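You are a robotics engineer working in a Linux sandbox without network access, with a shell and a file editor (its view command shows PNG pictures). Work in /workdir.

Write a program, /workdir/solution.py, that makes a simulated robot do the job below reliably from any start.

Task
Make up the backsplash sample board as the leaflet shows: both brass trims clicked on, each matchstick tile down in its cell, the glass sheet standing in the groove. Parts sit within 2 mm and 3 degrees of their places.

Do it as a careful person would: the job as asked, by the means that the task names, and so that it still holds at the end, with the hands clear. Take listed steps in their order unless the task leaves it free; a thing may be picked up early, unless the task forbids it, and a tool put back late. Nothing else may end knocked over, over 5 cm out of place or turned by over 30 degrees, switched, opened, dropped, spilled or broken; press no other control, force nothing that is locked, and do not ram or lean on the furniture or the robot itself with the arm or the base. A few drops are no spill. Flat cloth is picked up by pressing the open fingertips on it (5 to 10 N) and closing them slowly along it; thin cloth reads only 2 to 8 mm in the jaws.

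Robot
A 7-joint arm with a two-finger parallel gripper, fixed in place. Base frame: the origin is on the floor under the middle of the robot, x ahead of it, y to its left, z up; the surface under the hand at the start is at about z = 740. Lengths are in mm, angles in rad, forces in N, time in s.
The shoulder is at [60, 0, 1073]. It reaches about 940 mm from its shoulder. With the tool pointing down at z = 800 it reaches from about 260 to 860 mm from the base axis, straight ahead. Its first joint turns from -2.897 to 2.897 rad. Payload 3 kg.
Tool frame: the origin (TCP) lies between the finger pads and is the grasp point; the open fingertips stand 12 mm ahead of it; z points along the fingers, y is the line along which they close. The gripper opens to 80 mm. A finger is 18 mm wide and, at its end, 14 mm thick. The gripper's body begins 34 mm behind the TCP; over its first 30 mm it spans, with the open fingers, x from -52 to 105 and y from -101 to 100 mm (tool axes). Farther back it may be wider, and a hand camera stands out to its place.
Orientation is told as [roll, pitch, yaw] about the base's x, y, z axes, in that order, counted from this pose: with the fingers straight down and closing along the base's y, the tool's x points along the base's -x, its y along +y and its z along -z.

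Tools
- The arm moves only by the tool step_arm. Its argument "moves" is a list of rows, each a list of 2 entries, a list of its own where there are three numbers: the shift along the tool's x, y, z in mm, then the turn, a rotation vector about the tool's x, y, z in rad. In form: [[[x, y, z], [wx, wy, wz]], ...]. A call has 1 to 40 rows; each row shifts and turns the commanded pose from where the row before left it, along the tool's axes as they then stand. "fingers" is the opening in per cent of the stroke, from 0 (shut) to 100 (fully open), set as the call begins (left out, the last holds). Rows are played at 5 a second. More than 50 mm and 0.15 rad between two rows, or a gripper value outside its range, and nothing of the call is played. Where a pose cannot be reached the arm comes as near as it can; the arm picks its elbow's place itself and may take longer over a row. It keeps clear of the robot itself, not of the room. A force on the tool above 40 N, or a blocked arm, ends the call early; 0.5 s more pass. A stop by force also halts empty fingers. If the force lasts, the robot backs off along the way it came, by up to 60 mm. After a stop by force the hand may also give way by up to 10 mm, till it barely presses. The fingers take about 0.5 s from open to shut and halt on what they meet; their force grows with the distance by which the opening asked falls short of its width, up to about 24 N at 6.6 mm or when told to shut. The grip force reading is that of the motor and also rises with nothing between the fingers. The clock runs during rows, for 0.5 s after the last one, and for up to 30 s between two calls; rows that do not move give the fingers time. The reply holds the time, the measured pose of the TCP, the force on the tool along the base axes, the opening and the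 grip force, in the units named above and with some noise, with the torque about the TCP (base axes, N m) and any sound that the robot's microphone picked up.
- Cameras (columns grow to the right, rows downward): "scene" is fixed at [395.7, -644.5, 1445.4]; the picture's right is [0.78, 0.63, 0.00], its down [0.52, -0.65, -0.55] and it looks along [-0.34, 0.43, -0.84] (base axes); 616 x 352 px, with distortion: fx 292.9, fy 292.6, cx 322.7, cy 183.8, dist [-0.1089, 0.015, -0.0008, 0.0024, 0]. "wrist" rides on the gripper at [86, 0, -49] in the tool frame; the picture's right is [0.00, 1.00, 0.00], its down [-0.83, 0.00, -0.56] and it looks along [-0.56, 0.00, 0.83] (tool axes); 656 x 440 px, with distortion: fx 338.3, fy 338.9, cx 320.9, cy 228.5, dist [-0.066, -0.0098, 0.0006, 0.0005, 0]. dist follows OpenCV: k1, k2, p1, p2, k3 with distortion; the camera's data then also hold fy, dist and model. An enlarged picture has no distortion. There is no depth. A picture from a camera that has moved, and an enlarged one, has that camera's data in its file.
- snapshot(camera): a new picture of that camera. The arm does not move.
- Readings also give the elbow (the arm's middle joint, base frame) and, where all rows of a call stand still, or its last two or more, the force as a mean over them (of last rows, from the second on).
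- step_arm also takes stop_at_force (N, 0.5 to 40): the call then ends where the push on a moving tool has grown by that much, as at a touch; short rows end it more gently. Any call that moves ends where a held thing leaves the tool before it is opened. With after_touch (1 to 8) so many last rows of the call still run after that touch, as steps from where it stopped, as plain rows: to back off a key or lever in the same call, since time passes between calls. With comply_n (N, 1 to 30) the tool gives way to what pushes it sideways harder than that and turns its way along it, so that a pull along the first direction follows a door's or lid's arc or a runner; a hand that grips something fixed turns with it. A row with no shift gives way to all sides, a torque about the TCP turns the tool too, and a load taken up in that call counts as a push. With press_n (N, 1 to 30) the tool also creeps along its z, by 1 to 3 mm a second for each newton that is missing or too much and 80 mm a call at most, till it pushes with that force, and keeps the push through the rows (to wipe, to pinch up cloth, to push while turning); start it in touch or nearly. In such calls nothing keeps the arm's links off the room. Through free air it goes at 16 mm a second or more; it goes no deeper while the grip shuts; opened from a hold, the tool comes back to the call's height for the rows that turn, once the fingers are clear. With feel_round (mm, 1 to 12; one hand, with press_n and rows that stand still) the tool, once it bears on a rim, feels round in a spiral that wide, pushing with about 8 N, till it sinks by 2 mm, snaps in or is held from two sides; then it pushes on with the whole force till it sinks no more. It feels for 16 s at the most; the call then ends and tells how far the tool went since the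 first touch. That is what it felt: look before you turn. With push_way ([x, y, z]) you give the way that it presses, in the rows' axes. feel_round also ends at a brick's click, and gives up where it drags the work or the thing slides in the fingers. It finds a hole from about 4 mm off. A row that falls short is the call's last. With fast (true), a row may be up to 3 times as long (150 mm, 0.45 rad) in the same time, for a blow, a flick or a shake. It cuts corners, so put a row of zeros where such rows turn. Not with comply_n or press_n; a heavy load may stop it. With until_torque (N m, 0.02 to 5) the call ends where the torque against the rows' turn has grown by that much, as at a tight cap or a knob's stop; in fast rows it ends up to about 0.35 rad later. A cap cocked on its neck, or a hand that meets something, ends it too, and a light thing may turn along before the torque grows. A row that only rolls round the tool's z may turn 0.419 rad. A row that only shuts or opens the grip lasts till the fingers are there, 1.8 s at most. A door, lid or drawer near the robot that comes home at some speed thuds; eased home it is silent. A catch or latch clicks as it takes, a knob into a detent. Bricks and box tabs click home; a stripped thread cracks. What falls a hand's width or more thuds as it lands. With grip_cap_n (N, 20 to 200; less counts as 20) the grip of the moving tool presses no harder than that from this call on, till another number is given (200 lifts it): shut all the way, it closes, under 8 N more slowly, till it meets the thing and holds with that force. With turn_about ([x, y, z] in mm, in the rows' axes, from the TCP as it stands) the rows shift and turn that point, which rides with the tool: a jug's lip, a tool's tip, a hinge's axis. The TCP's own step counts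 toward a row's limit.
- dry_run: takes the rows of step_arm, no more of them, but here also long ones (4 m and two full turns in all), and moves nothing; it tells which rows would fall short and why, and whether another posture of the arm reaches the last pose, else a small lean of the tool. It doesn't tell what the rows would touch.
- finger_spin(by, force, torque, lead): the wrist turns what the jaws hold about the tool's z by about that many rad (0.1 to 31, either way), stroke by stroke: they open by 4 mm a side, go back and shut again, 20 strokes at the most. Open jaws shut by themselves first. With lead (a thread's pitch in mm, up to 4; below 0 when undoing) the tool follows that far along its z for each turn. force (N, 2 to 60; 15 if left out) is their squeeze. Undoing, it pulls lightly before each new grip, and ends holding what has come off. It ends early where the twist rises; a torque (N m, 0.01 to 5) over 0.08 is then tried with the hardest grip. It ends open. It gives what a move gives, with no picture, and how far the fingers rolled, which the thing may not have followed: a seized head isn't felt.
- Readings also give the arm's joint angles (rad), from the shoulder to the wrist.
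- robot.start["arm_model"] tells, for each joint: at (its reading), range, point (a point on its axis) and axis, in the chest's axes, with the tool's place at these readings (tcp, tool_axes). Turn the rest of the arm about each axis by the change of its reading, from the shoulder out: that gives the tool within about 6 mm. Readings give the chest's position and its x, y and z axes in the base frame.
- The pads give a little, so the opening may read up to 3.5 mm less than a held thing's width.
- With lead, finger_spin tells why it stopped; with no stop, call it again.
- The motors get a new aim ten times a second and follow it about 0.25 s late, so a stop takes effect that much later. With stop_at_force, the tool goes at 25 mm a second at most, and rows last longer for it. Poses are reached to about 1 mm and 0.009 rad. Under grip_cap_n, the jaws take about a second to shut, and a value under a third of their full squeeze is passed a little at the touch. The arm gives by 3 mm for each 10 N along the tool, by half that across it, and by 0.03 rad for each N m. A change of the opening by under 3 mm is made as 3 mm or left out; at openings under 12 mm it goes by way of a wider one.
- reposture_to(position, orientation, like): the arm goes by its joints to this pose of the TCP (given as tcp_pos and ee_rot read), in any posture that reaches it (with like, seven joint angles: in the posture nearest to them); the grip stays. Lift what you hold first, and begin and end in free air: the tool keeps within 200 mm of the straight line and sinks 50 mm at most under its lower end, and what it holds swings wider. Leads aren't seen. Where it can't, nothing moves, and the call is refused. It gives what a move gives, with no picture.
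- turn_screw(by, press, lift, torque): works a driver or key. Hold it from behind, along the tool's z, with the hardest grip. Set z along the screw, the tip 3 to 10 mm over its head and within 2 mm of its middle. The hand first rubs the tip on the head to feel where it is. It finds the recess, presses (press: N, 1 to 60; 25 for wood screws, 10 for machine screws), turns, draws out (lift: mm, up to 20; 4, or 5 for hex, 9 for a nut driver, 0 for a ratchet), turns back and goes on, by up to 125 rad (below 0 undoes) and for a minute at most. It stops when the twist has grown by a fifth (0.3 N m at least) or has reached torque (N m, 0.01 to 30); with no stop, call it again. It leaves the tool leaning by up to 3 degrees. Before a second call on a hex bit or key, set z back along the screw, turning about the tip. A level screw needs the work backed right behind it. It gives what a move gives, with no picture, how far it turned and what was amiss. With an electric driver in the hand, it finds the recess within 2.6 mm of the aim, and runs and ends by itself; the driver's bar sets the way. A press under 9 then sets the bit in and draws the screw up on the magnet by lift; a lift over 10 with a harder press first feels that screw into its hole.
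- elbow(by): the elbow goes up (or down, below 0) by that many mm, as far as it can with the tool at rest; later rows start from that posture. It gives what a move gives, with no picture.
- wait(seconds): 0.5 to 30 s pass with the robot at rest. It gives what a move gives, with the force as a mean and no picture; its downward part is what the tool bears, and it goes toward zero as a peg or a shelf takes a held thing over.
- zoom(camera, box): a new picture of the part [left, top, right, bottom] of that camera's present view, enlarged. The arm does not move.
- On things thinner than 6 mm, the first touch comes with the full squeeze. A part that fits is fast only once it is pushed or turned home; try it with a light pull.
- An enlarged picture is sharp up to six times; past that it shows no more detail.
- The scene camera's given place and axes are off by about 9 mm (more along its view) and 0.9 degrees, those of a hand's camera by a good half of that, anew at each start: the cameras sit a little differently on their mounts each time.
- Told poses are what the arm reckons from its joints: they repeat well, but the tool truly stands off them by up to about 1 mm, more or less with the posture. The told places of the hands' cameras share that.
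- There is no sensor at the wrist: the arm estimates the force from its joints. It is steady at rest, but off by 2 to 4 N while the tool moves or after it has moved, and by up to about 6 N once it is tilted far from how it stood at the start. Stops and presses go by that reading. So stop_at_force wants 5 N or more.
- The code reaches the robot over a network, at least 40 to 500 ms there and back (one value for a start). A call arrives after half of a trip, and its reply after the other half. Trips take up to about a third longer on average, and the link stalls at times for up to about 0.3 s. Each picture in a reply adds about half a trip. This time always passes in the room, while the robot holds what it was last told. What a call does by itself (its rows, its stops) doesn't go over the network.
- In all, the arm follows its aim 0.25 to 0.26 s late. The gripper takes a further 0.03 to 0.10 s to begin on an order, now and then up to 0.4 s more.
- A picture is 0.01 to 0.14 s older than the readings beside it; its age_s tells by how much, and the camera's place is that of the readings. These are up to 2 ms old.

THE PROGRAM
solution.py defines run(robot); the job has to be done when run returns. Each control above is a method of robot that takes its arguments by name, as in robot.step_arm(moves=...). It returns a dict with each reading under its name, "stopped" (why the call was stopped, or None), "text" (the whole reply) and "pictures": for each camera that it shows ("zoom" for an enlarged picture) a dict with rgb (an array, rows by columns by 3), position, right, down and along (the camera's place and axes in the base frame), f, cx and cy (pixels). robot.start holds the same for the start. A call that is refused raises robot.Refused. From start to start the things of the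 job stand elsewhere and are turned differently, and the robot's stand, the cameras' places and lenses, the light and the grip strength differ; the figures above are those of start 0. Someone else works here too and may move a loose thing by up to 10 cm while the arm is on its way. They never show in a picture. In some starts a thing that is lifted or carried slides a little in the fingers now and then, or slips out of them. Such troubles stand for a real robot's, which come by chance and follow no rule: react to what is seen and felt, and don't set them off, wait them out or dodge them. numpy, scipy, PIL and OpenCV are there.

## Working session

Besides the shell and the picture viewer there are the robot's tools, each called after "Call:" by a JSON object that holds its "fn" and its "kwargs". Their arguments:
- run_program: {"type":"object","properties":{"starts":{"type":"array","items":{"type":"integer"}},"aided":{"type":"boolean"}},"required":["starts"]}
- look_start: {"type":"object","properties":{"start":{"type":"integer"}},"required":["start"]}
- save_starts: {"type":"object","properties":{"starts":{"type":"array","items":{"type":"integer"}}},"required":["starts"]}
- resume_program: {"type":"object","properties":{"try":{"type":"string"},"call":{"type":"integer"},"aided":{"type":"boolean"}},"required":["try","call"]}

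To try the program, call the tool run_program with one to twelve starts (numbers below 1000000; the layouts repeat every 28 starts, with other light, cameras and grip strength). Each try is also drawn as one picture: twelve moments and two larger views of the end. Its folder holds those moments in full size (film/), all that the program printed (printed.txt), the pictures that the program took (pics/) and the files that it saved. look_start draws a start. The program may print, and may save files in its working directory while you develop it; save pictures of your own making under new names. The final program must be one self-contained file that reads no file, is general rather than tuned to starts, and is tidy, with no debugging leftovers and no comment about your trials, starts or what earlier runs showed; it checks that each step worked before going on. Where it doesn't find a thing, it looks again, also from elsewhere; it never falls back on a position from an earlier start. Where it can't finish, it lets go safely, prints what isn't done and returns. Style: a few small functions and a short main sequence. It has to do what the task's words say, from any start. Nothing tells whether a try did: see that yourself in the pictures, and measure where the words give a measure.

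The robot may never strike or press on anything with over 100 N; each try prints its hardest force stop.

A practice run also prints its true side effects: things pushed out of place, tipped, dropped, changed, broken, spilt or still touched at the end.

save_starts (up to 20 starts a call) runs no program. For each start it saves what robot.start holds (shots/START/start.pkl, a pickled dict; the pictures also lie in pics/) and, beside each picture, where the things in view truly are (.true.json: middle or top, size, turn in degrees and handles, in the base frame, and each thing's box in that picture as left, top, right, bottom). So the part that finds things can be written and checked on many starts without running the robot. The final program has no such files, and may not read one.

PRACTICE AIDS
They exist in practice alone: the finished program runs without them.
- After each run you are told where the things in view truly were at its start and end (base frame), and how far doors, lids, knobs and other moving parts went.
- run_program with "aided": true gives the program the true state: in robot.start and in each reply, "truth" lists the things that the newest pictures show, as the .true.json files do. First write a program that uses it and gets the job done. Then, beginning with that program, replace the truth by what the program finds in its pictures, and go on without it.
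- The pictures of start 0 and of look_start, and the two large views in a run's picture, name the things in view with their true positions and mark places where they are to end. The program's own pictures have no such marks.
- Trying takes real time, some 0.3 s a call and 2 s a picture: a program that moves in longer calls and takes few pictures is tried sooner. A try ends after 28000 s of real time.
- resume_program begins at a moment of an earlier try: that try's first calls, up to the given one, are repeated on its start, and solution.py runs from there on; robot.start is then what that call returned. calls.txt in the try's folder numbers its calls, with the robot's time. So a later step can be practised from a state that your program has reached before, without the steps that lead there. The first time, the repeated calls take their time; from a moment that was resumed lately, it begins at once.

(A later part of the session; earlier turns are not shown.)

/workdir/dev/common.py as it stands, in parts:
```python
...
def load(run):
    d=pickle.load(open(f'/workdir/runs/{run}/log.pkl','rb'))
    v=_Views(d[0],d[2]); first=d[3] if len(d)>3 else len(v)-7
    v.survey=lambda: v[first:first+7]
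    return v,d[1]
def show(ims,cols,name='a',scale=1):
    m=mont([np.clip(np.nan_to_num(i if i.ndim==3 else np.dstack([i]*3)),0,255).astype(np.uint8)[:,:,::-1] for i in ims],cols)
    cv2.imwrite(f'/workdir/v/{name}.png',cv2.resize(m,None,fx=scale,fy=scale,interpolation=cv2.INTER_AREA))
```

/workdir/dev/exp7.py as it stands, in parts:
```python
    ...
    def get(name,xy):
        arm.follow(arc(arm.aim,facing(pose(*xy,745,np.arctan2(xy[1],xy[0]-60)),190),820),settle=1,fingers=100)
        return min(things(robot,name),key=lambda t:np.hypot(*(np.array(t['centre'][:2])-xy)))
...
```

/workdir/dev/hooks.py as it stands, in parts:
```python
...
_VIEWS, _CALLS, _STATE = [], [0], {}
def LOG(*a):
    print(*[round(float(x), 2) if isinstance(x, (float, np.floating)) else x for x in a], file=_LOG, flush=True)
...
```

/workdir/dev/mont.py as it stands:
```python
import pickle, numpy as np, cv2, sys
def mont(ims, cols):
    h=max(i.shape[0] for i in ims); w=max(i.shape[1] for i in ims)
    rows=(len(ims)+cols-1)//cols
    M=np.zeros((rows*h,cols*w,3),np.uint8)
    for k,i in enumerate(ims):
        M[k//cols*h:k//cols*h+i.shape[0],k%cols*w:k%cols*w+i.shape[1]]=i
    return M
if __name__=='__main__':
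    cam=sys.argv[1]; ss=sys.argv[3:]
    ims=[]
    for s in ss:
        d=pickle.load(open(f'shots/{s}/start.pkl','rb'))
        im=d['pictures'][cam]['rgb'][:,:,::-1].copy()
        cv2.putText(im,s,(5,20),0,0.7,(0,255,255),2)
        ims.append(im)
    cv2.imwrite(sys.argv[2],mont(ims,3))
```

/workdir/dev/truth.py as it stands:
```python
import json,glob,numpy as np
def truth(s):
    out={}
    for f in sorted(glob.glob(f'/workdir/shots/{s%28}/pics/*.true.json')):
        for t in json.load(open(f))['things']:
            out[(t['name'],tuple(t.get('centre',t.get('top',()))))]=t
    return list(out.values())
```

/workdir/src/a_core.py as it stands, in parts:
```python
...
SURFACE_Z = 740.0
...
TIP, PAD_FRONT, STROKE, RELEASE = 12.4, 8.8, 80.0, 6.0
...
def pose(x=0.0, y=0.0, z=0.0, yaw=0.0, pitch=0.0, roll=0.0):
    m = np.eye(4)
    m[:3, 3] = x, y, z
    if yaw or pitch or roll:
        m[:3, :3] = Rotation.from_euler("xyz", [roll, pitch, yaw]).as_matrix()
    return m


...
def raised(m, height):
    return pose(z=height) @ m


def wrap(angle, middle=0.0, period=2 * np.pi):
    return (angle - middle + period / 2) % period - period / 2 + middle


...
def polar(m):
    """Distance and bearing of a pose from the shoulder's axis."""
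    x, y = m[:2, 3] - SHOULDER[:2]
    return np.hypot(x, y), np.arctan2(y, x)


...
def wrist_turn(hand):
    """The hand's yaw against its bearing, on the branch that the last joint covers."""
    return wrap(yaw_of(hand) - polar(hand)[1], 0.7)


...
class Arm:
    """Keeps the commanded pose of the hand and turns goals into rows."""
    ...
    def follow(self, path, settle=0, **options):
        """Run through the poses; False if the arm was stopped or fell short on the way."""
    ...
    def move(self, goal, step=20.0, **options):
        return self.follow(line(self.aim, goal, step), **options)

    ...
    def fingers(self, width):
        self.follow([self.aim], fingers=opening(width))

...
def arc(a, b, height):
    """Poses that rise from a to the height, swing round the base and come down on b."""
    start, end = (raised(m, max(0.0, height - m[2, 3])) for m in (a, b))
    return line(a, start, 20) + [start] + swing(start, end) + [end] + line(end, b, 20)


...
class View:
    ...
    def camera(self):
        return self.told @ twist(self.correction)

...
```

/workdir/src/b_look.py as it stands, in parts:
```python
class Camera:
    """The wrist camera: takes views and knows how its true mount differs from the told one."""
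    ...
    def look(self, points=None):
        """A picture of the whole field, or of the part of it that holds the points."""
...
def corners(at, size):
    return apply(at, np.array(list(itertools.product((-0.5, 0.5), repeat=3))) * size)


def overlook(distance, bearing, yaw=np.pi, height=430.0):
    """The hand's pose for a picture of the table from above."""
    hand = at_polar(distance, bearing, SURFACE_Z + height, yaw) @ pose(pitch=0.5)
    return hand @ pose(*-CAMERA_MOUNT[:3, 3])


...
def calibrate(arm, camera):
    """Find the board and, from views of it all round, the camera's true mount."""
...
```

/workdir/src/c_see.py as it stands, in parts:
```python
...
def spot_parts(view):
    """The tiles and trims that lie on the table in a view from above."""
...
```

```bash
cd /workdir; cat src/f_act.py; cat dev/hooks.py dev/build.sh dev/exp7.py
```

```text
# ---------------------------------------------------------------- the handwork

class Fitter:
    """Fetches the parts and sets them on the board."""

    def __init__(self, arm, camera, bench):
        self.arm, self.camera, self.bench = arm, camera, bench

    def path_to(self, hand, width):
        return self.bench.route(self.arm.aim, hand, finger_points(max(width, self.arm.width)))

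    def go(self, hand, width):
        self.arm.travel(self.path_to(hand, width), fingers=opening(width))

    def rise(self, height):
        self.arm.move(raised(self.arm.aim, height))

    def let_go(self):
        """Set down whatever is held, open the fingers and get clear."""
        if self.arm.reading["grasp_force"] > 8 and self.arm.width > 2:
            self.arm.move(raised(self.arm.aim, SURFACE_Z + TIP - self.arm.aim[2, 3]), step=4, stop_at_force=6)
            self.arm.fingers(self.arm.width + RELEASE)
        self.rise(max(20.0, SURFACE_Z + 150 - self.arm.aim[2, 3]))

    def ease_posture(self):
        if self.arm.twisted:
            self.go(at_polar(450, polar(self.bench.board)[1], SURFACE_Z + 280), self.arm.width)
            self.arm.untwist_elbow()

    def view_from_above(self, at, heights, points=None):
        """A view straight down on a place, from the first of the heights that has room for the hand."""
        distance, bearing = polar(at)
        yaws = (np.pi, 0.0) if distance > 600 else (0.0, np.pi)
        for height, yaw in itertools.product(heights, yaws):
            hand = overlook(np.clip(distance, 300, 780), bearing, yaw, height)
            path = self.path_to(hand, STROKE)
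            if self.bench.headroom(self.bench.heights(), hand, finger_points(STROKE)) > 15 and self.arm.can_follow(path):
                self.arm.travel(path, fingers=100)
                return self.camera.look(points)
        raise Trouble("there is no pose to look from")

    def look_at_glass(self, glass):
        """The glass as it shows from the side that faces the board's middle."""
        side = min((glass.at @ pose(yaw=turn) for turn in (np.pi / 2, -np.pi / 2)),
                   key=lambda m: between(m, self.bench.board)[0, 3])
        self.go(facing(raised(side, 25), 270), STROKE)
        view = self.camera.look(corners(glass.at, np.add(glass.size, 50)))
        seen = glass.fitted(view, 6.0)
        full = seen.fitted(view, 0.0, refine="xyzpw")
        LOG("glass seen", seen.at[:3, 3], untwist(between(glass.at, seen.at))[[0, 1, 5]] * [1, 1, 57], seen.share, "full", untwist(between(glass.at, full.at)) * [1, 1, 1, 57, 57, 57], full.share)
        return seen

    def find(self, goal, choices):
        """A loose part for the place; one that can be gripped as it lies comes first."""
        def awkward(part):
            heights = self.bench.heights([part])
            return [not any(free_grips(self.bench, heights, part, some)) for some in (choices, grips(part))]

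        for _ in range(6):
            part = min((part for part in self.bench.loose if part.like(goal)), key=awkward, default=None)
            if part is None:
                LOG("survey again")
                self.bench.take_stock(list(survey(self.arm, self.camera, self.bench.board)))
            elif part.kind == "glass":
                seen = self.look_at_glass(part)
                if seen.clear:
                    part.at = seen.at
                    return part
            elif part.clear:
                return part
            else:
                self.bench.take_stock([self.view_from_above(part.at, (280, 350, 430))])
                self.bench.loose = [other for other in self.bench.loose if other is not part]
        raise Trouble("it was not found")

    def slide(self, plans):
        """Slide a part under the fingertips, by the first of the plans that the arm can follow."""
        refused = []
        for hand, shift in plans:
            if len(refused) == 40:
                break
            if any(hand is other for other in refused):
                continue
            approach = self.path_to(raised(hand, 30), 0)
            if not self.arm.can_follow(approach + [raised(hand, -3), pose(*shift) @ hand]):
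                refused.append(hand)
                continue
            LOG("slide", hand[:3, 3], polar(hand)[0], "by", shift[:2], "turn", wrist_turn(hand), "tilt", np.arccos(hand[2, 2]), "refused", len(refused))
            self.arm.travel(approach, fingers=0)
            self.arm.move(raised(hand, 12))
            shift = shift * min(1.0, 120 / np.linalg.norm(shift))
            touched = not self.arm.move(raised(hand, -4), step=1.5, stop_at_force=5)
            LOG("touched", touched, self.arm.aim[2, 3] - hand[2, 3])
            if touched and self.arm.aim[2, 3] < hand[2, 3] + 6:
                self.arm.move(raised(self.arm.aim, -2.5))
                self.arm.move(pose(*shift) @ self.arm.aim, step=min(5, np.linalg.norm(shift) / 3), stop_at_force=15)
                LOG("slid", self.arm.reading["force"], self.arm.reading["stopped"])
            self.rise(50)
            return shift
        raise Trouble("it can be neither gripped nor slid")

    def first_grip(self, part, choices):
        """The first of the grips that is free and that the arm can get to, or None."""
        for grip in itertools.islice(free_grips(self.bench, self.bench.heights([part]), part, choices), 12):
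            hand = part.at @ grip.hand
            if self.arm.can_follow(self.path_to(raised(hand, 75), grip.gape) + [raised(hand, -2)]):
                LOG("grip", part.at[:2, 3], polar(part.at)[0], grip.hand[:2, 3], grip.span, grip.gape, "turn", wrist_turn(hand), "q", self.arm.reading["joint angles"])
                return grip

    def seen_grip(self, part, grip):
        """The grip as the camera shows it; None if the part is not about where it should be in the fingers."""
        if not -3.5 < self.arm.width - grip.span < 1.0:
            return None
        if part.kind == "glass":
            return grip
        held = replace(part, at=self.arm.measured @ np.linalg.inv(grip.hand))
        view = self.camera.look(corners(held.at, np.add(held.size, (30, 30, 10))))
        held.at = view.hand @ np.linalg.inv(grip.hand)
        seen = held.fitted(view, 0.0, refine="xy", windows=(2.5, 1.2, 0.7))
        LOG("in hand", between(view.hand, seen.at)[:3, 3], (between(view.hand, seen.at) - between(view.hand, held.at))[:2, 3], seen.share, TRUTH(view.hand))
        return replace(grip, hand=between(seen.at, view.hand)) if seen.share > 0.8 else None

    def pick(self, part, grip):
        """Take the part and tell how it is held; None, with the hand clear again, if that fails."""
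        self.go(raised(part.at @ grip.hand, 75), grip.gape)
        seen = part
        if part.kind != "glass":
            seen = confirm(self.camera.look(corners(part.at, np.add(part.size, (40, 40, 0)))), part)
            LOG("hover", seen and (untwist(between(part.at, seen.at))[[0, 1, 5]] * [1, 1, 57], round(seen.share, 2)), TRUTH(part.at))
        if seen is None:
            return None
        hand = seen.at @ grip.hand
        self.arm.move(raised(hand, 42 if part.kind == "glass" else 13))
        if self.arm.move(hand, step=3, settle=1, stop_at_force=7):
            self.arm.fingers(0)
            LOG("gripped", grip.span, self.arm.width, self.arm.reading["grasp_force"], self.arm.measured[2, 3] - hand[2, 3])
            held = self.seen_grip(part, grip)
            if held:
                return held
            self.arm.fingers(grip.gape)
        LOG("PICK FAILED", self.arm.reading["stopped"])
        self.rise(60)
        return None

    def bring(self, part, grip, hand):
        """Carry the held part to a pose of the hand. If it slips out, it is looked for under the hand."""
        load = under(replace(part, at=np.linalg.inv(grip.hand)), 6.0)
        self.bench.loose.remove(part)
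        try:
            self.arm.travel(self.bench.route(self.arm.aim, hand, np.vstack([load, finger_points(grip.span)])))
            if self.arm.width < grip.span - 3.5:
                raise Trouble("it slipped out of the fingers")
        except Trouble:
            fallen = pose(*self.arm.aim[:2, 3], part.at[2, 3], yaw_of(self.arm.aim @ np.linalg.inv(grip.hand)))
            self.bench.loose.append(replace(part, at=fallen, share=0.0))
            raise

    def lay_over(self, part, grip, choices):
        """Lay the held part down where it can be taken in a better way."""
        hand = next(layovers(self.bench, part, grip, choices), part.at @ grip.hand)
        LOG("layover", hand[:2, 3])
        self.bring(part, grip, raised(hand, 16))
        self.set_down(grip, hand)
        self.bench.loose.append(replace(part, at=raised(hand, -0.5) @ np.linalg.inv(grip.hand)))

    def fetch(self, goal):
        """Get a part for the place into the fingers; gives the part and how it is held."""
        choices = useful_grips(self.bench, goal)
        for _ in range(14):
            self.ease_posture()
            part = self.find(goal, choices)
            useful = self.first_grip(part, choices)
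            grip = useful or self.first_grip(part, grips(part))
            held = grip and self.pick(part, grip)
            if held and useful:
                return part, held
            if held:
                self.lay_over(part, held, choices)
            elif grip is None:
                part.at = pose(*self.slide(drags(self.bench, part))) @ part.at
            part.share = 0.0
        raise Trouble("it could not be picked up")

    def carry(self, part, goal, grip):
        """Bring the held part over its place; gives the pose at which to let it go."""
        heights = self.bench.heights([part])
        hand = max(set_downs(self.bench, heights, goal, grip), default=None,
                   key=lambda m: (round(m[2, 2], 3), -abs(wrist_turn(m) - wrist_turn(self.arm.aim))))
        if hand is None:
            raise Trouble("there is no room to set it down")
        self.bring(part, grip, raised(hand, 32 if goal.kind == "glass" else 16))
        grip = self.seen_grip(goal, grip) or grip
        return min(set_downs(self.bench, heights, goal, grip), key=lambda m: gap(m, hand), default=hand)

    def set_down(self, grip, hand):
        """Lower the held part till it is at its height or touches, and let go."""
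        self.arm.move(raised(hand, 8), settle=1)
        self.arm.move(hand, step=2, settle=1, stop_at_force=6)
        LOG("down", self.arm.measured[:3, 3] - hand[:3, 3], hand[2, 3], self.arm.reading["force"], bool(self.arm.reading["stopped"]))
        self.arm.fingers(grip.span + RELEASE)
        self.rise(30)

    def stand_glass(self, goal, grip, hand):
        """Lower the glass into the groove, feeling along it if an end is caught; True if it stands there."""
        tries = [(along, 0) for along in (0, 2.5, -2.5, 5, -5)] + [(0, 2), (0, -2)] + [(along, 0) for along in (8, -8, 11, -11)]
        for offset in tries:
            aim = pose(*goal.at[:3, :2] @ offset) @ hand
            self.rise(max(0.0, aim[2, 3] + 26 - self.arm.aim[2, 3]))
            self.arm.move(raised(aim, 26), settle=1)
            self.arm.move(raised(aim, -4), step=2, stop_at_force=6)
            LOG("glass down", offset, self.arm.measured[2, 3] - hand[2, 3], self.arm.reading["force"], self.arm.reading["torque"])
            if self.arm.measured[2, 3] < hand[2, 3] + 6:
                break
        else:
            raise Trouble("it does not go into the groove")
        self.arm.fingers(grip.span + 14)
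        self.rise(70)
        self.bench.loose.append(goal)
        seen = self.look_at_glass(goal)
        return seen.clear and gap(seen.at, goal.at) < 4

    def press(self, goal):
        """Press on the middle of a tile or a trim; gives how far its top stays above where it belongs."""
        heights = self.bench.heights()
        hands = [goal.at @ pose(0, 0, goal.size[2] / 2 + TIP, turn) for turn in np.arange(4) * np.pi / 2]
        hand = min(filter(reachable, hands),
                   key=lambda m: (self.bench.headroom(heights, m, np.empty((0, 3)), TIGHT_BODY) < 0,
                                  abs(wrist_turn(m) - wrist_turn(self.arm.aim))))
        self.go(raised(hand, 28), 0)
        self.arm.move(raised(hand, 14))
        self.arm.move(raised(hand, -9), step=2, stop_at_force=26 if goal.kind == "brass" else 8)
        height = self.arm.measured[2, 3] - hand[2, 3]
        LOG("pressed", height, self.arm.reading["force"], self.arm.snaps)
        self.rise(70)
        return height

    def seat(self, goal):
        """Press a tile or a trim home, nudging it where it is caught; True if it is in its place then."""
        snaps = self.arm.snaps
        for _ in range(6):
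            height = self.press(goal)
            view = self.camera.look(corners(goal.at, np.add(goal.size, (40, 40, 0))))
            seen = goal.fitted(view, 0.0, windows=(2.0, 1.2, 0.7))
            LOG("laid", untwist(between(goal.at, seen.at))[[0, 1, 5]] * [1, 1, 57], seen.share, TRUTH(goal.at))
            if self.arm.snaps > snaps if goal.kind == "brass" else abs(height) < 1.2 and seen.clear:
                return True
            view = self.view_from_above(goal.at, (190, 240, 300), corners(goal.at, np.add(goal.size, (70, 70, 0))))
            seen = replace(goal, at=raised(goal.at, max(height, 0.0))).fitted(view, 6.0)
            off = gap(pose(*seen.at[:2, 3], goal.at[2, 3], yaw_of(seen.at)), goal.at)
            LOG("NOT SEATED", untwist(between(goal.at, seen.at))[[0, 1, 5]] * [1, 1, 57], seen.share, TRUTH(goal.at))
            if not seen.clear or height < -3:
                return False
            if off < 1.0 and height < 2.0 and goal.kind != "brass":
                return True
            if off >= 0.5:
                self.slide(nudges(self.bench, seen, goal))
        return False

    def fit(self, goal):
        """Put one part in its place."""
        for _ in range(4):
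            try:
                part, grip = self.fetch(goal)
                hand = self.carry(part, goal, grip)
                if goal.kind == "glass":
                    return self.stand_glass(goal, grip, hand)
                self.set_down(grip, hand)
                done = self.seat(goal)
                self.bench.laid.append(goal)
                return done
            except Trouble as trouble:
                LOG("TROUBLE", trouble, self.arm.reading["text"][:900].replace("\n", " | "))
                self.let_go()
        return False


def run(robot):
    arm = Arm(robot)
    camera = Camera(arm)
    board = calibrate(arm, camera)
    LOG("SURVEY")
    fitter = Fitter(arm, camera, Bench(board, list(survey(arm, camera, board))))
    LOG("board", board[:2, 3], np.degrees(yaw_of(board)), len(fitter.bench.loose))
    for index, goal in enumerate(places(board)):
        LOG("=====", index, goal.kind, goal.size[0], "call", _CALLS[0])
        if not fitter.fit(goal):
            print("Not done:", index, goal.kind)
    view = fitter.view_from_above(board, (330, 430))
    for goal in places(board):
        seen = goal.fitted(view, 3.0)
        LOG("final", goal.kind, untwist(between(goal.at, seen.at))[[0, 1, 5]] * [1, 1, 57], seen.share)


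import pickle, time as _time, traceback as _tb
np.set_printoptions(precision=2, suppress=True, linewidth=200)
_LOG = open("log.txt", "w")
_VIEWS, _CALLS, _STATE = [], [0], {}
def LOG(*a):
    print(*[round(float(x), 2) if isinstance(x, (float, np.floating)) else x for x in a], file=_LOG, flush=True)
def TRUTH(at):
    T = _STATE.get("truth")
    if not T: return ""
    T = T["things"] if isinstance(T, dict) else T
    T = [t for t in T if "centre" in t]
    if not T: return ""
    t = min(T, key=lambda t: np.linalg.norm(np.array(t["centre"]) - at[:3, 3]))
    m = between(at, pose(*t["centre"], np.radians(t["yaw"])))
    return "| true %s %s yaw %.0f tilt %s" % (t["name"][:6], np.round(m[:3, 3], 1), np.degrees(wrap(yaw_of(m), 0, np.pi)), t["tilt"])
_look = Camera.look
def _rec(self, points=None):
    v = _look(self, points)
    _STATE["correction"] = self.correction
    pic = dict(v.picture); pic["rgb"] = cv2.imencode(".png", np.ascontiguousarray(pic["rgb"]))[1]
    _VIEWS.append((pic, v.width))
    LOG("  view", len(_VIEWS) - 1, "t", self.arm.reading["t"], "call", _CALLS[0])
    return v
Camera.look = _rec
_init = Bench.__init__
def _bench(self, board, views):
    _STATE["board"], _STATE["survey"] = board, len(_VIEWS) - len(views)
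    _init(self, board, views)
Bench.__init__ = _bench
class _Counted:
    def __init__(self, robot): self._r = robot
    def __getattr__(self, name):
        f = getattr(self._r, name)
        if name in ("start", "Refused"): return f
        def call(**k):
            _CALLS[0] += 1
            r = f(**k)
            if name == "zoom": _STATE["truth"] = r.get("truth")
            if name == "step_arm" and (r.get("heard") or r["stopped"] and "stop_at_force" not in k or "40" in str(r["stopped"])):
                LOG("  EVENT", _CALLS[0], r["t"], r.get("heard"), r["stopped"], r["tcp_pos"], r["width"])
            return r
        return call
_run = run
def run(robot):
    try:
        _run(_Counted(robot))
    except Exception:
        LOG(_tb.format_exc()); raise
    finally:
        pickle.dump((_VIEWS, _STATE.get("board"), _STATE.get("correction"), _STATE.get("survey")), open("log.pkl", "wb"))
#!/bin/bash
# usage: dev/build.sh [extra files...]  (dev build with hooks)
cd /workdir; cat src/*.py dev/hooks.py "$@" > solution.py; python -m pyflakes solution.py 2>/dev/null | head; python -c "import ast;ast.parse(open('solution.py').read())"

def things(robot, name):
    r=robot.snapshot(camera='wrist'); T=r['truth']
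    T=T['things'] if isinstance(T,dict) else T
    return [t for t in T if name in t['name']]
def _run(robot):
    arm=Arm(robot); camera=Camera(arm); r=np.radians
    def get(name,xy):
        arm.follow(arc(arm.aim,facing(pose(*xy,745,np.arctan2(xy[1],xy[0]-60)),190),820),settle=1,fingers=100)
        return min(things(robot,name),key=lambda t:np.hypot(*(np.array(t['centre'][:2])-xy)))
    def brief(t): return (t['centre'],t['yaw'],t['tilt'],t['size'])
    def roll(t,d,depth,sign,home,length=18):
        xy=np.array(t['centre'][:2]); top=t['foot_top_z'][1]
        yaw=wrap(r(t['yaw'])+np.pi/2,np.arctan2(xy[1],xy[0]-60),np.pi); x=np.array([np.cos(yaw),np.sin(yaw),0])
        way=x*(1 if (home-xy)@x[:2]>0 else -1); tilt=-0.35*sign*np.sign(way@x)
        hand=pose(*(np.r_[xy,top]+d*way),yaw,tilt)@pose(-9*np.sign(tilt),0,TIP)
        arm.follow(arc(arm.aim,raised(hand,12),800),settle=1,fingers=0)
        arm.move(raised(hand,-4),step=1.5,stop_at_force=5)
        arm.move(raised(arm.aim,-depth))
        arm.move(pose(*way*length)@arm.aim,step=3,stop_at_force=15); st=str(arm.reading['stopped'])[18:70]
        arm.move(raised(arm.aim,50)); return st
    home=np.array([348.,3]); t=get('trim',home)
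    for k,(sign,depth,d) in enumerate(itertools.product((1,1,-1),(1.2,2.5),(0,1.5,3))):
        a=brief(t); st=roll(t,d,depth,sign,home); t=get('trim',np.array(t['centre'][:2]))
        LOG('trim sign',sign,'depth',depth,'d',d,a[2],'->',brief(t),st)
        if t['tilt']!=a[2] and len(_VIEWS)<4: camera.look()
    for name,home in (('medium',np.array([392.,370])),('short',np.array([359.,230]))):
        t=get(name,home); L=max(t['size'])
        for k,(sign,depth,d) in enumerate(itertools.product((1,-1),(1.2,2.0),(-1,0.5,2))):
            if t['centre'][2]<746:
                xy=np.array(t['centre'][:2]); yaw=wrap(r(t['yaw'])+np.pi/2,np.arctan2(xy[1],xy[0]-60),np.pi)
                at=pose(*xy,745,yaw); g=pose(pitch=-0.4)@pose(z=10.5)
                arm.follow(arc(arm.aim,raised(at@g,25),800),settle=1,fingers=100); arm.move(at@g,step=8,settle=1); arm.fingers(0)
                arm.move(raised(arm.aim,20)); b=raised(at,5)@pose(pitch=1.15)@g
                arm.move(raised(b,15)); arm.move(b,step=4,stop_at_force=6); arm.fingers(80); arm.move(raised(arm.aim,50))
                t=get(name,xy)
                if len(_VIEWS)<6: camera.look()
            a=brief(t); st=roll(t,d,depth,sign,home); t=get(name,np.array(t['centre'][:2]))
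            LOG(name,'sign',sign,'depth',depth,'d',d,a[0][2],a[2],'->',brief(t),st)
            if t['tilt']>150 and len(_VIEWS)<9: camera.look()
```

View /workdir/start0/pics/000_wrist.png

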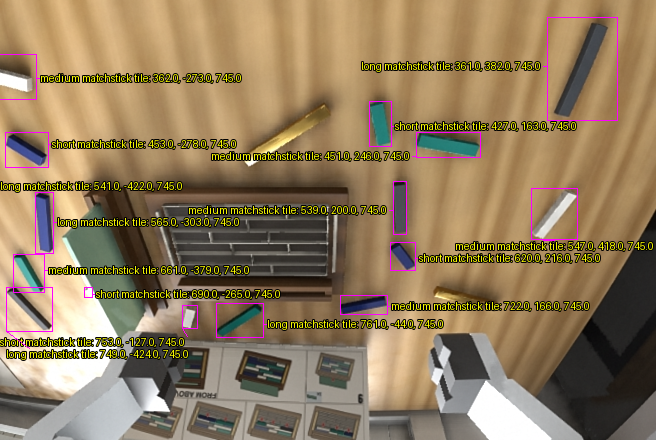

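```bash
cd /workdir; ls runs/020_start4 runs/020_start4/pics; cat runs/020_start4/log.txt | tail -20; cat dev/ev.py dev/sub.py dev/common.py dev/showlog.py; ls shots
```

```text
runs/020_start4:
calls.txt
film
film.png
log.pkl
log.txt
pics
printed.txt
solution.py

runs/020_start4/pics:
000_scene.json
000_scene.png
000_wrist.json
000_wrist.png
003_wrist.json
003_wrist.png
Traceback (most recent call last):
  File "solution.py", line 1292, in run
    _run(_Counted(robot))
    ~~~~^^^^^^^^^^^^^^^^^
  File "solution.py", line 1318, in _run
    home=np.array([348.,3]); t=get('trim',home)
                               ~~~^^^^^^^^^^^^^
  File "solution.py", line 1306, in get
    return min(things(robot,name),key=lambda t:np.hypot(*(np.array(t['centre'][:2])-xy)))
ValueError: min() iterable argument is empty

import sys,re
def sections(run):
    out=[];cur=['head']
    for l in open(f'/workdir/runs/{run}/log.txt'):
        l=l.rstrip()
        if l.startswith('====='): out.append(cur);cur=[]
        cur.append(l)
    out.append(cur); return out
if __name__=='__main__':
  if ':' in sys.argv[1]:
    n=int(sys.argv[2]) if len(sys.argv)>2 and sys.argv[2].isdigit() else 40
    for spec in [a for a in sys.argv[1:] if ':' in a]:
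        run,idx=spec.split(':')
        for k in idx.split(','):
            L=[];v=''
            for l in sections(run)[int(k)+1]:
                if l.startswith('  view'): v+='v'+l.split()[1]+' '; continue
                if l.startswith('final'): continue
                l=re.sub(r'np.float64|array|\s(?=\s)','',l); l=re.sub(r' q \[.*','',l)
                if len(v)>24: v=v[:10]+'..'+v[-10:]
                L.append((v+l)[:170]); v=''
            print(run,'\n'.join(L[:n]))
  else:
    for run in sys.argv[1:]:
        run=run.split('/')[-1]; s=[]
        for sec in sections(run)[1:]:
            t='\n'.join(sec)
            c={k:t.count(p) for k,p in dict(sv='survey again',pf='PICK FAILED',hn='hover None',ns='NOT SEATED',tr='TROUBLE',sl='\nslide',lo='layover',slip='left the tool',f40='40 N',rp='reposture').items()}
            c={k:v for k,v in c.items() if v}
            if c: s.append(sec[0].split()[1]+':'+','.join(f'{k}{v if v>1 else ""}' for k,v in c.items()))
        print(run,' '.join(s))
def sub(path, old, new, count=1):
    path='/workdir/src/'+path
    s=open(path).read()
    assert s.count(old)>=1, (path, old)
    open(path,'w').write(s.replace(old,new,count))
import pickle,sys,glob,time
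sys.path.insert(0,'/workdir/dev')
from truth import truth
from mont import mont
import glob as _g
for _f in sorted(_g.glob('/workdir/src/*.py')): exec(compile(open(_f).read(),_f,'exec'))
np.set_printoptions(precision=2,suppress=True,linewidth=190)
def LOG(*a): pass
def TRUTH(*a): return ""
def _pic(p):
    return dict(p,rgb=cv2.imdecode(p['rgb'],1)) if p['rgb'].ndim<3 else p
class _Views:
    def __init__(s,log,corr): s.log,s.corr=log,corr
    def __len__(s): return len(s.log)
    def __getitem__(s,k):
        if isinstance(k,slice): return [s[i] for i in range(*k.indices(len(s)))]
        return View(_pic(s.log[k][0]),s.corr,s.log[k][1])
def load(run):
    d=pickle.load(open(f'/workdir/runs/{run}/log.pkl','rb'))
    v=_Views(d[0],d[2]); first=d[3] if len(d)>3 else len(v)-7
    v.survey=lambda: v[first:first+7]
    return v,d[1]
def show(ims,cols,name='a',scale=1):
    m=mont([np.clip(np.nan_to_num(i if i.ndim==3 else np.dstack([i]*3)),0,255).astype(np.uint8)[:,:,::-1] for i in ims],cols)
    cv2.imwrite(f'/workdir/v/{name}.png',cv2.resize(m,None,fx=scale,fy=scale,interpolation=cv2.INTER_AREA))
exec(open('/workdir/dev/common.py').read())
ims=[]
for spec in sys.argv[3:]:
    run,idx=spec.split(':'); v,_=load(run)
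    for k in idx.split(','):
        im=cv2.resize(v[int(k)].rgb,(656,440)); cv2.putText(im,f'{run}:{k}',(5,22),0,0.8,(255,0,255),2); ims.append(im)
show(ims,int(sys.argv[1]),scale=float(sys.argv[2]))
0
1
10
11
12
13
14
15
16
17
18
19
2
20
21
22
23
24
25
26
27
28
29
3
4
5
6
7
8
9
```

```bash
cd /workdir; ls shots/4 shots/4/pics; python - <<'E'
import json,glob
for f in sorted(glob.glob('shots/4/**/*.true.json',recursive=True)):
    d=json.load(open(f)); T=d['things'] if isinstance(d,dict) else d
    print(f,len(T),[k for k in d] if isinstance(d,dict) else '')
    for t in T: print('  ',t['name'],t.get('centre'),t.get('yaw'),t.get('tilt'),t.get('size'))
E
cat dev/truth.py; cat runs/020_start4/calls.txt | cut -c1-200
```

```text
shots/4:
pics
start.pkl

shots/4/pics:
000_scene.json
000_scene.png
000_scene.true.json
000_wrist.json
000_wrist.png
000_wrist.true.json
shots/4/pics/000_scene.true.json 16 ['time_s', 'things']
   medium matchstick tile [571.0, 197.0, 745.0] -50.0 0 [74.0, 15.0, 10.0]
   short matchstick tile [822.0, -286.0, 745.0] -174.0 0 [48.0, 15.0, 10.0]
   medium matchstick tile [489.0, 364.0, 745.0] 1.0 0 [74.0, 15.0, 10.0]
   long matchstick tile [348.0, -353.0, 745.0] 38.0 0 [100.0, 15.0, 10.0]
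   long matchstick tile [482.0, 467.0, 745.0] 90.0 0 [100.0, 15.0, 10.0]
   short matchstick tile [653.0, 163.0, 745.0] 164.0 0 [48.0, 15.0, 10.0]
   medium matchstick tile [595.0, -246.0, 745.0] -3.0 0 [74.0, 15.0, 10.0]
   medium matchstick tile [299.0, -180.0, 745.0] 11.0 0 [74.0, 15.0, 10.0]
   medium matchstick tile [392.0, 370.0, 745.0] 45.0 0 [74.0, 15.0, 10.0]
   medium matchstick tile [701.0, 279.0, 745.0] -79.0 0 [74.0, 15.0, 10.0]
   short matchstick tile [359.0, 230.0, 745.0] -23.0 0 [48.0, 15.0, 10.0]
   long matchstick tile [656.0, 387.0, 745.0] 24.0 0 [100.0, 15.0, 10.0]
   long matchstick tile [783.0, -176.0, 745.0] 125.0 0 [100.0, 15.0, 10.0]
   short matchstick tile [632.0, -332.0, 745.0] 162.0 0 [48.0, 15.0, 10.0]
   long matchstick tile [653.0, -460.0, 745.0] -80.0 0 [100.0, 15.0, 10.0]
   short matchstick tile [267.0, -84.0, 745.0] 130.0 0 [48.0, 15.0, 10.0]
shots/4/pics/000_wrist.true.json 16 ['time_s', 'things']
   medium matchstick tile [571.0, 197.0, 745.0] -50.0 0 [74.0, 15.0, 10.0]
   short matchstick tile [822.0, -286.0, 745.0] -174.0 0 [48.0, 15.0, 10.0]
   medium matchstick tile [489.0, 364.0, 745.0] 1.0 0 [74.0, 15.0, 10.0]
   long matchstick tile [348.0, -353.0, 745.0] 38.0 0 [100.0, 15.0, 10.0]
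   long matchstick tile [482.0, 467.0, 745.0] 90.0 0 [100.0, 15.0, 10.0]
   short matchstick tile [653.0, 163.0, 745.0] 164.0 0 [48.0, 15.0, 10.0]
   medium matchstick tile [595.0, -246.0, 745.0] -3.0 0 [74.0, 15.0, 10.0]
   medium matchstick tile [299.0, -180.0, 745.0] 11.0 0 [74.0, 15.0, 10.0]
   medium matchstick tile [392.0, 370.0, 745.0] 45.0 0 [74.0, 15.0, 10.0]
   medium matchstick tile [701.0, 279.0, 745.0] -79.0 0 [74.0, 15.0, 10.0]
   short matchstick tile [359.0, 230.0, 745.0] -23.0 0 [48.0, 15.0, 10.0]
   long matchstick tile [656.0, 387.0, 745.0] 24.0 0 [100.0, 15.0, 10.0]
   long matchstick tile [783.0, -176.0, 745.0] 125.0 0 [100.0, 15.0, 10.0]
   short matchstick tile [632.0, -332.0, 745.0] 162.0 0 [48.0, 15.0, 10.0]
   long matchstick tile [653.0, -460.0, 745.0] -80.0 0 [100.0, 15.0, 10.0]
   short matchstick tile [267.0, -84.0, 745.0] 130.0 0 [48.0, 15.0, 10.0]
import json,glob,numpy as np
def truth(s):
    out={}
    for f in sorted(glob.glob(f'/workdir/shots/{s%28}/pics/*.true.json')):
        for t in json.load(open(f))['things']:
            out[(t['name'],tuple(t.get('centre',t.get('top',()))))]=t
    return list(out.values())
1 6.3 s step_arm
2 6.4 s snapshot
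```

View /workdir/runs/020_start4/pics/003_wrist.png

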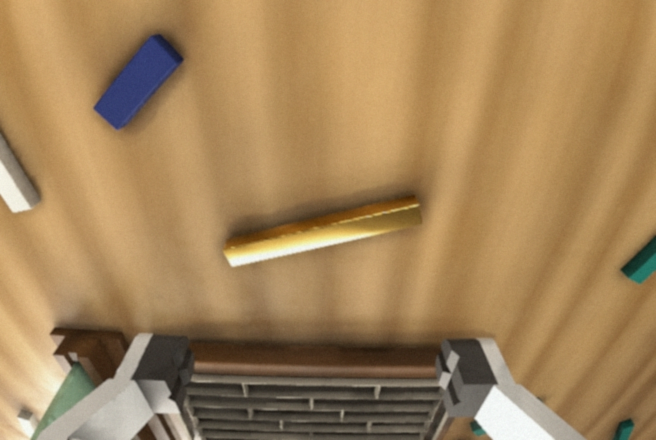

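```bash
cd /workdir; grep -h "true " runs/018_start*/log.txt | sed 's/.*| true //' | awk '{print $1}' | sort | uniq -c; python dev/ev.py 018_start4:0,1 018_start2:0,1 30; cat dev/exp6.py | head -40
```

```text
      2 glass
    257 long
    462 medium
    342 short
018_start4 ===== 0 brass 114.5 call 30
reposture [0.002, -0.229, -0.002, 2.466, 0.003, 0.901, -0.002] [-0.51 0.23 0.33 0. -0.01 -0. ] None
grip [349.35 3.35] 289.37 [0. 0.] 13.8 27.8 turn -1.27
v15 hover (([ 0.11, -1.65, -0.89]), (1.0)) | true short [ 57.4 -105.4 -1. ] yaw 22 tilt 0
gripped 13.8 12.9 31.6 -0.11
v16 in hand [ -1.09 -0.1 -13.9 ] [-1.09 -0.1 ] 0.98 | true short [ 58.4 -102.3 -15. ] yaw 23 tilt 0
v17 in hand [ -1.31 -0. -13.9 ] [-0.22 0.1 ] 0.96 | true medium [ 39. 83.2 -50.6] yaw -50 tilt 0
down [-0.47 -0.17 1.22] 780.5 [-2.8, 0.3, 1.8] True
 EVENT 48 94.8 snap stopped in row 12: the force on the tool changed by as much as was asked; the commanded pose now lies on the row's line, as far along as the tool got 
pressed 0.72 [-2.0, -0.8, 3.3] 1
v18 laid [ 1.26 -0.07 -0.22] 0.79 | true medium [ 39.9 82.9 -21.6] yaw -50 tilt 0
018_start4 ===== 1 brass 114.5 call 50
reposture [-0.264, -0.236, 0.257, 2.468, 0.084, 0.901, -0.066] [ 0.09 -0.82 -0.65 0.01 -0. 0. ] None
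slide [724.78 34.33 766.73] 665.66 by [-39.33 27.52] turn 3.0 tilt 0.35 refused 0
touched True -0.12
slid [-3.9, -1.2, 1.6] None
v19 slide [711.97 48.99 766.73] 653.81 by [-26.29 18.24] turn 2.98 tilt 0.35 refused 0
touched True -0.12
slid [-1.4, -3.6, 5.5] None
v20 grip [685.23 66.64] 628.77 [0. 0.] 13.8 27.8 turn 1.34
v21 hover (([-0.64, 0.83, -0.24]), (0.94)) | true short [91.6 43.9 -1. ] yaw 81 tilt 0
gripped 13.8 12.9 32.6 0.11
v22 in hand [ 0.08 -0.01 -13.9 ] [ 0.08 -0.01] 0.95 | true short [ 92.2 43.3 -14.7] yaw 81 tilt 0
v23 in hand [ 0.19 0.01 -13.9 ] [0.11 0.02] 0.91 | true medium [ 62.2 -115.1 -95.3] yaw -3 tilt 0
down [-0.43 0.34 0.86] 785.02 [-2.0, -2.5, 1.9] False
 EVENT 88 162.1 snap None [532.4, -114.5, 785.1] 0.0
pressed 0.28 [-9.4, 2.2, 22.0] 2
v24 laid [ 0.24 0.1 -0.23] 0.89 | true medium [ 62.9 -131.3 -21.6] yaw -3 tilt 0
018_start2 ===== 0 brass 114.5 call 31
grip [566.97 295.4 ] 586.75 [0. 0.] 13.8 27.8 turn -0.5
v15 hover (([ 0.08, -0.05, 0.98]), (0.88)) | true medium [-39.2 72.6 -1. ] yaw -9 tilt 0
gripped 13.8 0.0 19.2 0.14
PICK FAILED None
v16 grip [494.5 240. ] 496.38 [0. 0.] 13.8 27.8 turn -0.5
v17 hover (([-0.76, 0.77, 0.81]), (0.92)) | true short [-102.5 -11.7 -1. ] yaw 3 tilt 0
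gripped 13.8 13.0 26.5 0.09
v18 in hand [ -0.6 0.48 -13.9 ] [-0.6 0.48] 0.88 | true short [-102.6 -11. -15.1] yaw 2 tilt 0
v19 in hand [ 0.15 0.29 -13.9 ] [ 0.75 -0.19] 1.0 | true short [-140.7 114.7 -52. ] yaw 3 tilt 0
down [0.24 0.03 1.7 ] 780.5 [1.2, 2.1, 0.8] True
 EVENT 58 104.4 snap stopped in row 12: the force on the tool changed by as much as was asked; the commanded pose now lies on the row's line, as far along as the tool got
pressed 0.5 [2.2, 0.7, 1.1] 1
v20 laid [ 0.82 0.32 -0.19] 0.81 | true short [-140.7 113.8 -21.6] yaw 3 tilt 0
018_start2 ===== 1 brass 114.5 call 60
reposture [-0.003, -0.225, 0.005, 2.463, 0.0, 0.904, 0.005] [ 0.46 0.35 -0.25 0. -0. -0. ] None
grip [327.85 175.34] 320.14 [0. 0.] 13.8 27.8 turn 0.79
v21 hover (([-1.64, -1.01, -0.09]), (0.96)) | true short [ 64.6 -52.2 -1. ] yaw -75 tilt 0
gripped 13.8 13.0 27.0 -0.35
v22 in hand [ 0.72 0.33 -13.9 ] [0.72 0.33] 0.96 | true short [ 67.5 -52.1 -14.5] yaw -76 tilt 0
v23 in hand [ 0.89 0.45 -13.9 ] [0.16 0.12] 0.84 | true short [ -56.8 -142.8 -103. ] yaw -71 tilt 0
down [ 0.7 -0.17 0.48] 785.02 [2.0, 2.7, -0.6] False
 EVENT 78 142.3 snap stopped in row 12: the force on the tool changed by as much as was asked; the commanded pose now lies on the row's line, as far along as the tool got
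pressed 0.61 [0.7, 1.8, -0.2] 2
v24 laid [-0.14 0.04 -0.61] 0.79 | true short [ -55.9 -161.1 -21.6] yaw -71 tilt 0

def things(robot, name):
    T=robot.snapshot(camera='wrist')['truth']
    T=T['things'] if isinstance(T,dict) else T
    return [t for t in T if name in t['name']]
def slides_exp(robot):
    arm=Arm(robot); r=np.radians; rng=np.random.default_rng(1)
    for home,n in (((359,230),32),((290,-100),16)):
        xy=np.array(home,float)
        arm.travel(arc(arm.aim,pose(*xy,900),900),fingers=0)
        for k in range(n):
            c=sorted(things(robot,'short'),key=lambda t:np.hypot(*(np.array(t['centre'][:2])-xy)))
            t=c[0]; p=np.array(t['centre'][:2])
            if k: LOG('   got',np.round((p-xy)@shift[:2]/np.linalg.norm(shift)**2,2),'side',np.round(np.cross(shift[:2],p-xy)/np.linalg.norm(shift),0),'tilt',t['tilt'])
            xy=p; depth=(0.6,1.2,1.8,2.5)[k%4]; across=k//4%2
            way=np.array(home)-xy+rng.normal(0,12,2); shift=np.r_[40*way/np.linalg.norm(way),0]
            yaw=wrap(r(t['yaw'])+np.pi/2*(1-across),np.arctan2(xy[1],xy[0]-60),np.pi)
            hand=pose(*xy,750,yaw,0.35)@pose(-9,0,TIP)
            arm.follow(arc(arm.aim,raised(hand,12),800),settle=1)
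            arm.move(raised(hand,-4),step=1.5,stop_at_force=5); z=arm.aim[2,3]-hand[2,3]; f0=arm.reading['force'][2]
            arm.move(raised(arm.aim,-depth),settle=2); f1=arm.reading['force'][2]
            arm.move(pose(*shift)@arm.aim,step=5,stop_at_force=15)
            LOG('depth',depth,'across',across,'rel',np.degrees(wrap(np.arctan2(shift[1],shift[0])-yaw)).round(),'z',z,'f',f0,f1,arm.reading['force'][2],str(arm.reading['stopped'])[:60])
            arm.move(raised(arm.aim,90))
def glass_fit(g,v):
    best=None
    for lean in (-.06,0,.06):
        at=g.at@pose(z=-45)@pose(roll=lean)@pose(z=45)
        s=replace(g,at=at).fitted(v,0,refine='xyzrpw',windows=(3,2,1.2,.7))
        if best is None or s.share>best.share: best=s
    return best
def glass_exp(robot):
    arm=Arm(robot); camera=Camera(arm); board=calibrate(arm,camera)
    F=Fitter(arm,camera,Bench(board,list(survey(arm,camera,board)))); goal=places(board)[-1]
    part,grip=F.fetch(goal); hand=F.carry(part,goal,grip); F.bench.loose.append(goal)
    for k in range(36):
        variant=k%3; side=(0,1,-1,0.5,-0.5,0)[k//3%6]
        aim=pose(*board[:3,0]*side)@hand
        arm.move(raised(aim,6),settle=1); arm.move(raised(aim,-4),step=2,stop_at_force=6)
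        z=arm.measured[2,3]-hand[2,3]
```

```bash
cd /workdir; cat > dev/exp7.py <<'E'

def things(robot, name):
    r=robot.snapshot(camera='wrist'); T=r['truth']
    T=T['things'] if isinstance(T,dict) else T
    return [t for t in T if name in t['name']]
def _run(robot):
    arm=Arm(robot); camera=Camera(arm); r=np.radians
    board=calibrate(arm,camera); _STATE['board']=board
    def roll(at,w,h,d,depth,sign,way):
        tilt=0.35*sign
        yaw=np.arctan2(way[1],way[0])+(np.pi if sign>0 else 0)
        if not -1.8<wrist_turn(pose(*at[:3,3],yaw))<3.2: yaw+=np.pi; tilt=-tilt
        p=np.r_[at[:2,3],SURFACE_Z+h]+(w/2-d)*way
        hand=pose(*p,yaw,tilt)@pose(-9*np.sign(tilt),0,TIP)
        arm.follow(arc(arm.aim,raised(hand,12),800),settle=1,fingers=0)
        arm.move(raised(hand,-6),step=1.5,stop_at_force=5)
        dz=arm.aim[2,3]-hand[2,3]; H=h+dz
        phi=np.arctan2(d,H); R=np.hypot(d,H)-depth
        path=[pose(*(way*(d+R*np.sin(t))+[0,0,R*np.cos(t)-H]))@arm.aim for t in np.linspace(-phi,1.25-phi,9)]
        path+= [pose(*way*8)@path[-1]]
        arm.follow(path,stop_at_force=20); st=str(arm.reading['stopped'])[:60]
        arm.move(raised(arm.aim,50)); return round(H,1),st
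    def get(xy):
        arm.follow(arc(arm.aim,overlook(*polar(pose(*xy)),0.0,200),820),settle=1,fingers=100)
        v=camera.look(); ps=[p for p in spot_parts(v) if p.kind=='brass']
        if not ps: return None
        p=min(ps,key=lambda p:np.hypot(*(p.at[:2,3]-xy)))
        camera.look(corners(p.at,np.add(p.size,(20,20,0))))
        return p
    home=np.array([349.,3]); t=get(home); way=None
    for k,(depth,d,rep) in enumerate(itertools.product((1.0,2.0),(2,3.5,5),(0,1,2))):
        if t is None: LOG('lost'); break
        y=t.at[:3,1]
        if way is None or abs((t.at[:2,3]-home)@way[:2])>35 and (t.at[:2,3]-home)@way[:2]>0: way=y*np.sign((home-t.at[:2,3])@y[:2]-1e-3*y[0])
        way=y*np.sign(y@way)
        st=roll(t.at,13.4,12.5,d,depth,1,way); a=t; t=get(t.at[:2,3])
        LOG('trim depth',depth,'d',d,st,'moved',t and round((t.at[:3,3]-a.at[:3,3])@way,1),t and round(t.share,2))
    def gett(name,xy):
        arm.follow(arc(arm.aim,overlook(*polar(pose(*xy)),0.0,200),820),settle=1,fingers=100)
        t=min(things(robot,name),key=lambda t:np.hypot(*(np.array(t['centre'][:2])-xy)))
        camera.look(); return t
    for name,home in (('medium',np.array([392.,370])),('short',np.array([359.,230]))):
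        t=gett(name,home)
        for k,(depth,d) in enumerate(itertools.product((1.0,2.0),(1.5,3,5))):
            def frame(t):
                xy=np.array(t['centre'][:2]); return pose(*xy,745,wrap(r(t['yaw'])+np.pi/2,np.arctan2(xy[1],xy[0]-60),np.pi))
            if t['centre'][2]<746:
                at=frame(t); g=pose(pitch=-0.4)@pose(z=10.5)
                arm.follow(arc(arm.aim,raised(at@g,25),800),settle=1,fingers=100); arm.move(at@g,step=8,settle=1); arm.fingers(0)
                arm.move(raised(arm.aim,20)); b=raised(at,5)@pose(pitch=1.15)@g
                arm.move(raised(b,15)); arm.move(b,step=4,stop_at_force=6); arm.fingers(80); arm.move(raised(arm.aim,50))
                t=gett(name,at[:2,3])
            at=frame(t); way=at[:3,0]*np.sign((home-at[:2,3])@at[:2,0]+1e-3)
            a=(t['centre'][2],t['tilt'],t['size']); st=roll(at,10,15,d,depth,1,way); t=gett(name,at[:2,3])
            LOG(name,'depth',depth,'d',d,a,'->',t['centre'][2],t['tilt'],st)
E
dev/build.sh dev/exp7.py
```

```text
(no output)
```

Call:
{"fn": "run_program", "kwargs": {"starts": [4], "aided": true}}

```text
start 4: the program crashed; ended at 628 s after 311 calls; force stops 2, the hardest at 40 N; side effects: none; picture: runs/021_start4/film.png
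truly, at the start (base frame, mm): medium matchstick tile middle [571.0, 197.0, 745.0], turned -50.0 degrees; short matchstick tile middle [822.0, -286.0, 745.0], turned -174.0 degrees; medium matchstick tile middle [489.0, 364.0, 745.0], turned 1.0 degrees; long matchstick tile middle [348.0, -353.0, 745.0], turned 38.0 degrees; long matchstick tile middle [482.0, 467.0, 745.0], turned 90.0 degrees; short matchstick tile middle [653.0, 163.0, 745.0], turned 164.0 degrees; medium matchstick tile middle [595.0, -246.0, 745.0], turned -3.0 degrees; medium matchstick tile middle [299.0, -180.0, 745.0], turned 11.0 degrees; medium matchstick tile middle [392.0, 370.0, 745.0], turned 45.0 degrees; medium matchstick tile middle [701.0, 279.0, 745.0], turned -79.0 degrees; short matchstick tile middle [359.0, 230.0, 745.0], turned -23.0 degrees; long matchstick tile middle [656.0, 387.0, 745.0], turned 24.0 degrees; long matchstick tile middle [783.0, -176.0, 745.0], turned 125.0 degrees; short matchstick tile middle [632.0, -332.0, 745.0], turned 162.0 degrees; long matchstick tile middle [653.0, -460.0, 745.0], turned -80.0 degrees; short matchstick tile middle [267.0, -84.0, 745.0], turned 130.0 degrees
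truly, at the end (base frame, mm): 
Traceback (most recent call last):
  File "solution.py", line 1292, in run
    _run(_Counted(robot))
    ~~~~^^^^^^^^^^^^^^^^^
  File "solution.py", line 1350, in _run
    a=(t['centre'][2],t['tilt'],t['size']); st=roll(at,10,15,d,depth,1,way); t=gett(name,at[:2,3])
                                                                               ~~~~^^^^^^^^^^^^^^^
  File "solution.py", line 1336, in gett
    t=min(things(robot,name),key=lambda t:np.hypot(*(np.array(t['centre'][:2])-xy)))
ValueError: min() iterable argument is empty
```

```bash
cd /workdir; grep -v "^  view" runs/021_start4/log.txt | grep -v ^cal | cut -c1-220 | head -60; grep -c view runs/021_start4/log.txt; python - <<'E'
exec(open('/workdir/dev/common.py').read())
v,_=load('021_start4')
ims=[]
for k in range(9,47,2):
    im=v[k].rgb; s=min(330/im.shape[1],130/im.shape[0]); im=cv2.resize(im,None,fx=s,fy=s,interpolation=cv2.INTER_AREA)
    c=np.zeros((130,330,3),np.float32); c[:im.shape[0],:im.shape[1]]=im; cv2.putText(c,str(k),(3,18),0,0.6,(255,0,255),2); ims.append(c)
show(ims,4)
E
```

```text
trim depth 1.0 d 2 (np.float64(12.0), 'None') moved -1.2 0.72
trim depth 1.0 d 2 (np.float64(12.0), 'None') moved 0.6 0.82
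trim depth 1.0 d 2 (np.float64(11.8), 'None') moved -1.9 0.78
trim depth 1.0 d 3.5 (np.float64(12.3), 'None') moved -1.6 0.82
trim depth 1.0 d 3.5 (np.float64(12.0), 'None') moved -0.7 0.82
trim depth 1.0 d 3.5 (np.float64(12.0), 'None') moved -1.4 0.9
trim depth 1.0 d 5 (np.float64(11.8), 'None') moved 0.3 0.98
trim depth 1.0 d 5 (np.float64(11.8), 'None') moved 2.1 0.82
trim depth 1.0 d 5 (np.float64(11.8), 'None') moved 0.2 0.85
trim depth 2.0 d 2 (np.float64(12.0), 'None') moved -2.3 0.92
trim depth 2.0 d 2 (np.float64(12.0), 'None') moved -2.7 0.9
trim depth 2.0 d 2 (np.float64(11.7), 'None') moved 6.3 0.68
trim depth 2.0 d 3.5 (np.float64(13.9), 'None') moved 5.2 0.85
trim depth 2.0 d 3.5 (np.float64(11.6), 'None') moved 8.6 0.61
trim depth 2.0 d 3.5 (np.float64(13.8), 'None') moved -0.5 0.55
trim depth 2.0 d 5 (np.float64(14.2), 'None') moved -1.3 0.57
trim depth 2.0 d 5 (np.float64(13.9), 'None') moved 4.5 0.92
trim depth 2.0 d 5 (np.float64(12.0), 'None') moved 21.6 0.7
medium depth 1.0 d 1.5 (747.0, 90, [74.0, 15.0, 10.0]) -> 745.0 0 (np.float64(14.8), 'None')
medium depth 1.0 d 3 (747.0, 90, [74.0, 15.0, 10.0]) -> 747.0 90 (np.float64(14.8), 'None')
medium depth 1.0 d 5 (747.0, 90, [74.0, 15.0, 10.0]) -> 745.0 0 (np.float64(14.8), 'None')
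medium depth 2.0 d 1.5 (747.0, 90, [74.0, 15.0, 10.0]) -> 747.0 90 (np.float64(14.9), 'None')
medium depth 2.0 d 3 (747.0, 90, [74.0, 15.0, 10.0]) -> 747.0 90 (np.float64(14.5), 'None')
medium depth 2.0 d 5 (747.0, 90, [74.0, 15.0, 10.0]) -> 745.0 0 (np.float64(15.0), 'None')
short depth 1.0 d 1.5 (747.0, 90, [48.0, 15.0, 10.0]) -> 745.0 0 (np.float64(15.0), 'None')
  EVENT 247 517.5 None stopped in row 1: the force on the tool passed its limit at 40 N (the readings are from after the stop); the commanded pose is now the measured one [359.0, 222.1, 755.0] 47.1
short depth 1.0 d 3 (747.0, 90, [48.0, 15.0, 10.0]) -> 747.0 90 (np.float64(15.0), 'None')
short depth 1.0 d 5 (747.0, 90, [48.0, 15.0, 10.0]) -> 745.0 0 (np.float64(14.8), 'None')
  EVENT 271 559.2 None stopped in row 5: the force on the tool passed its limit at 40 N (the readings are from after the stop); the commanded pose is now the measured one [357.6, 216.6, 755.2] 79.8
short depth 2.0 d 1.5 (747.0, 90, [48.0, 15.0, 10.0]) -> 745.0 180 (np.float64(14.8), 'None')
short depth 2.0 d 3 (747.0, 90, [48.0, 15.0, 10.0]) -> 747.0 90 (np.float64(15.0), 'None')
Traceback (most recent call last):
  File "solution.py", line 1292, in run
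    _run(_Counted(robot))
    ~~~~^^^^^^^^^^^^^^^^^
  File "solution.py", line 1350, in _run
    a=(t['centre'][2],t['tilt'],t['size']); st=roll(at,10,15,d,depth,1,way); t=gett(name,at[:2,3])
                                                                               ~~~~^^^^^^^^^^^^^^^
  File "solution.py", line 1336, in gett
    t=min(things(robot,name),key=lambda t:np.hypot(*(np.array(t['centre'][:2])-xy)))
ValueError: min() iterable argument is empty

66
```

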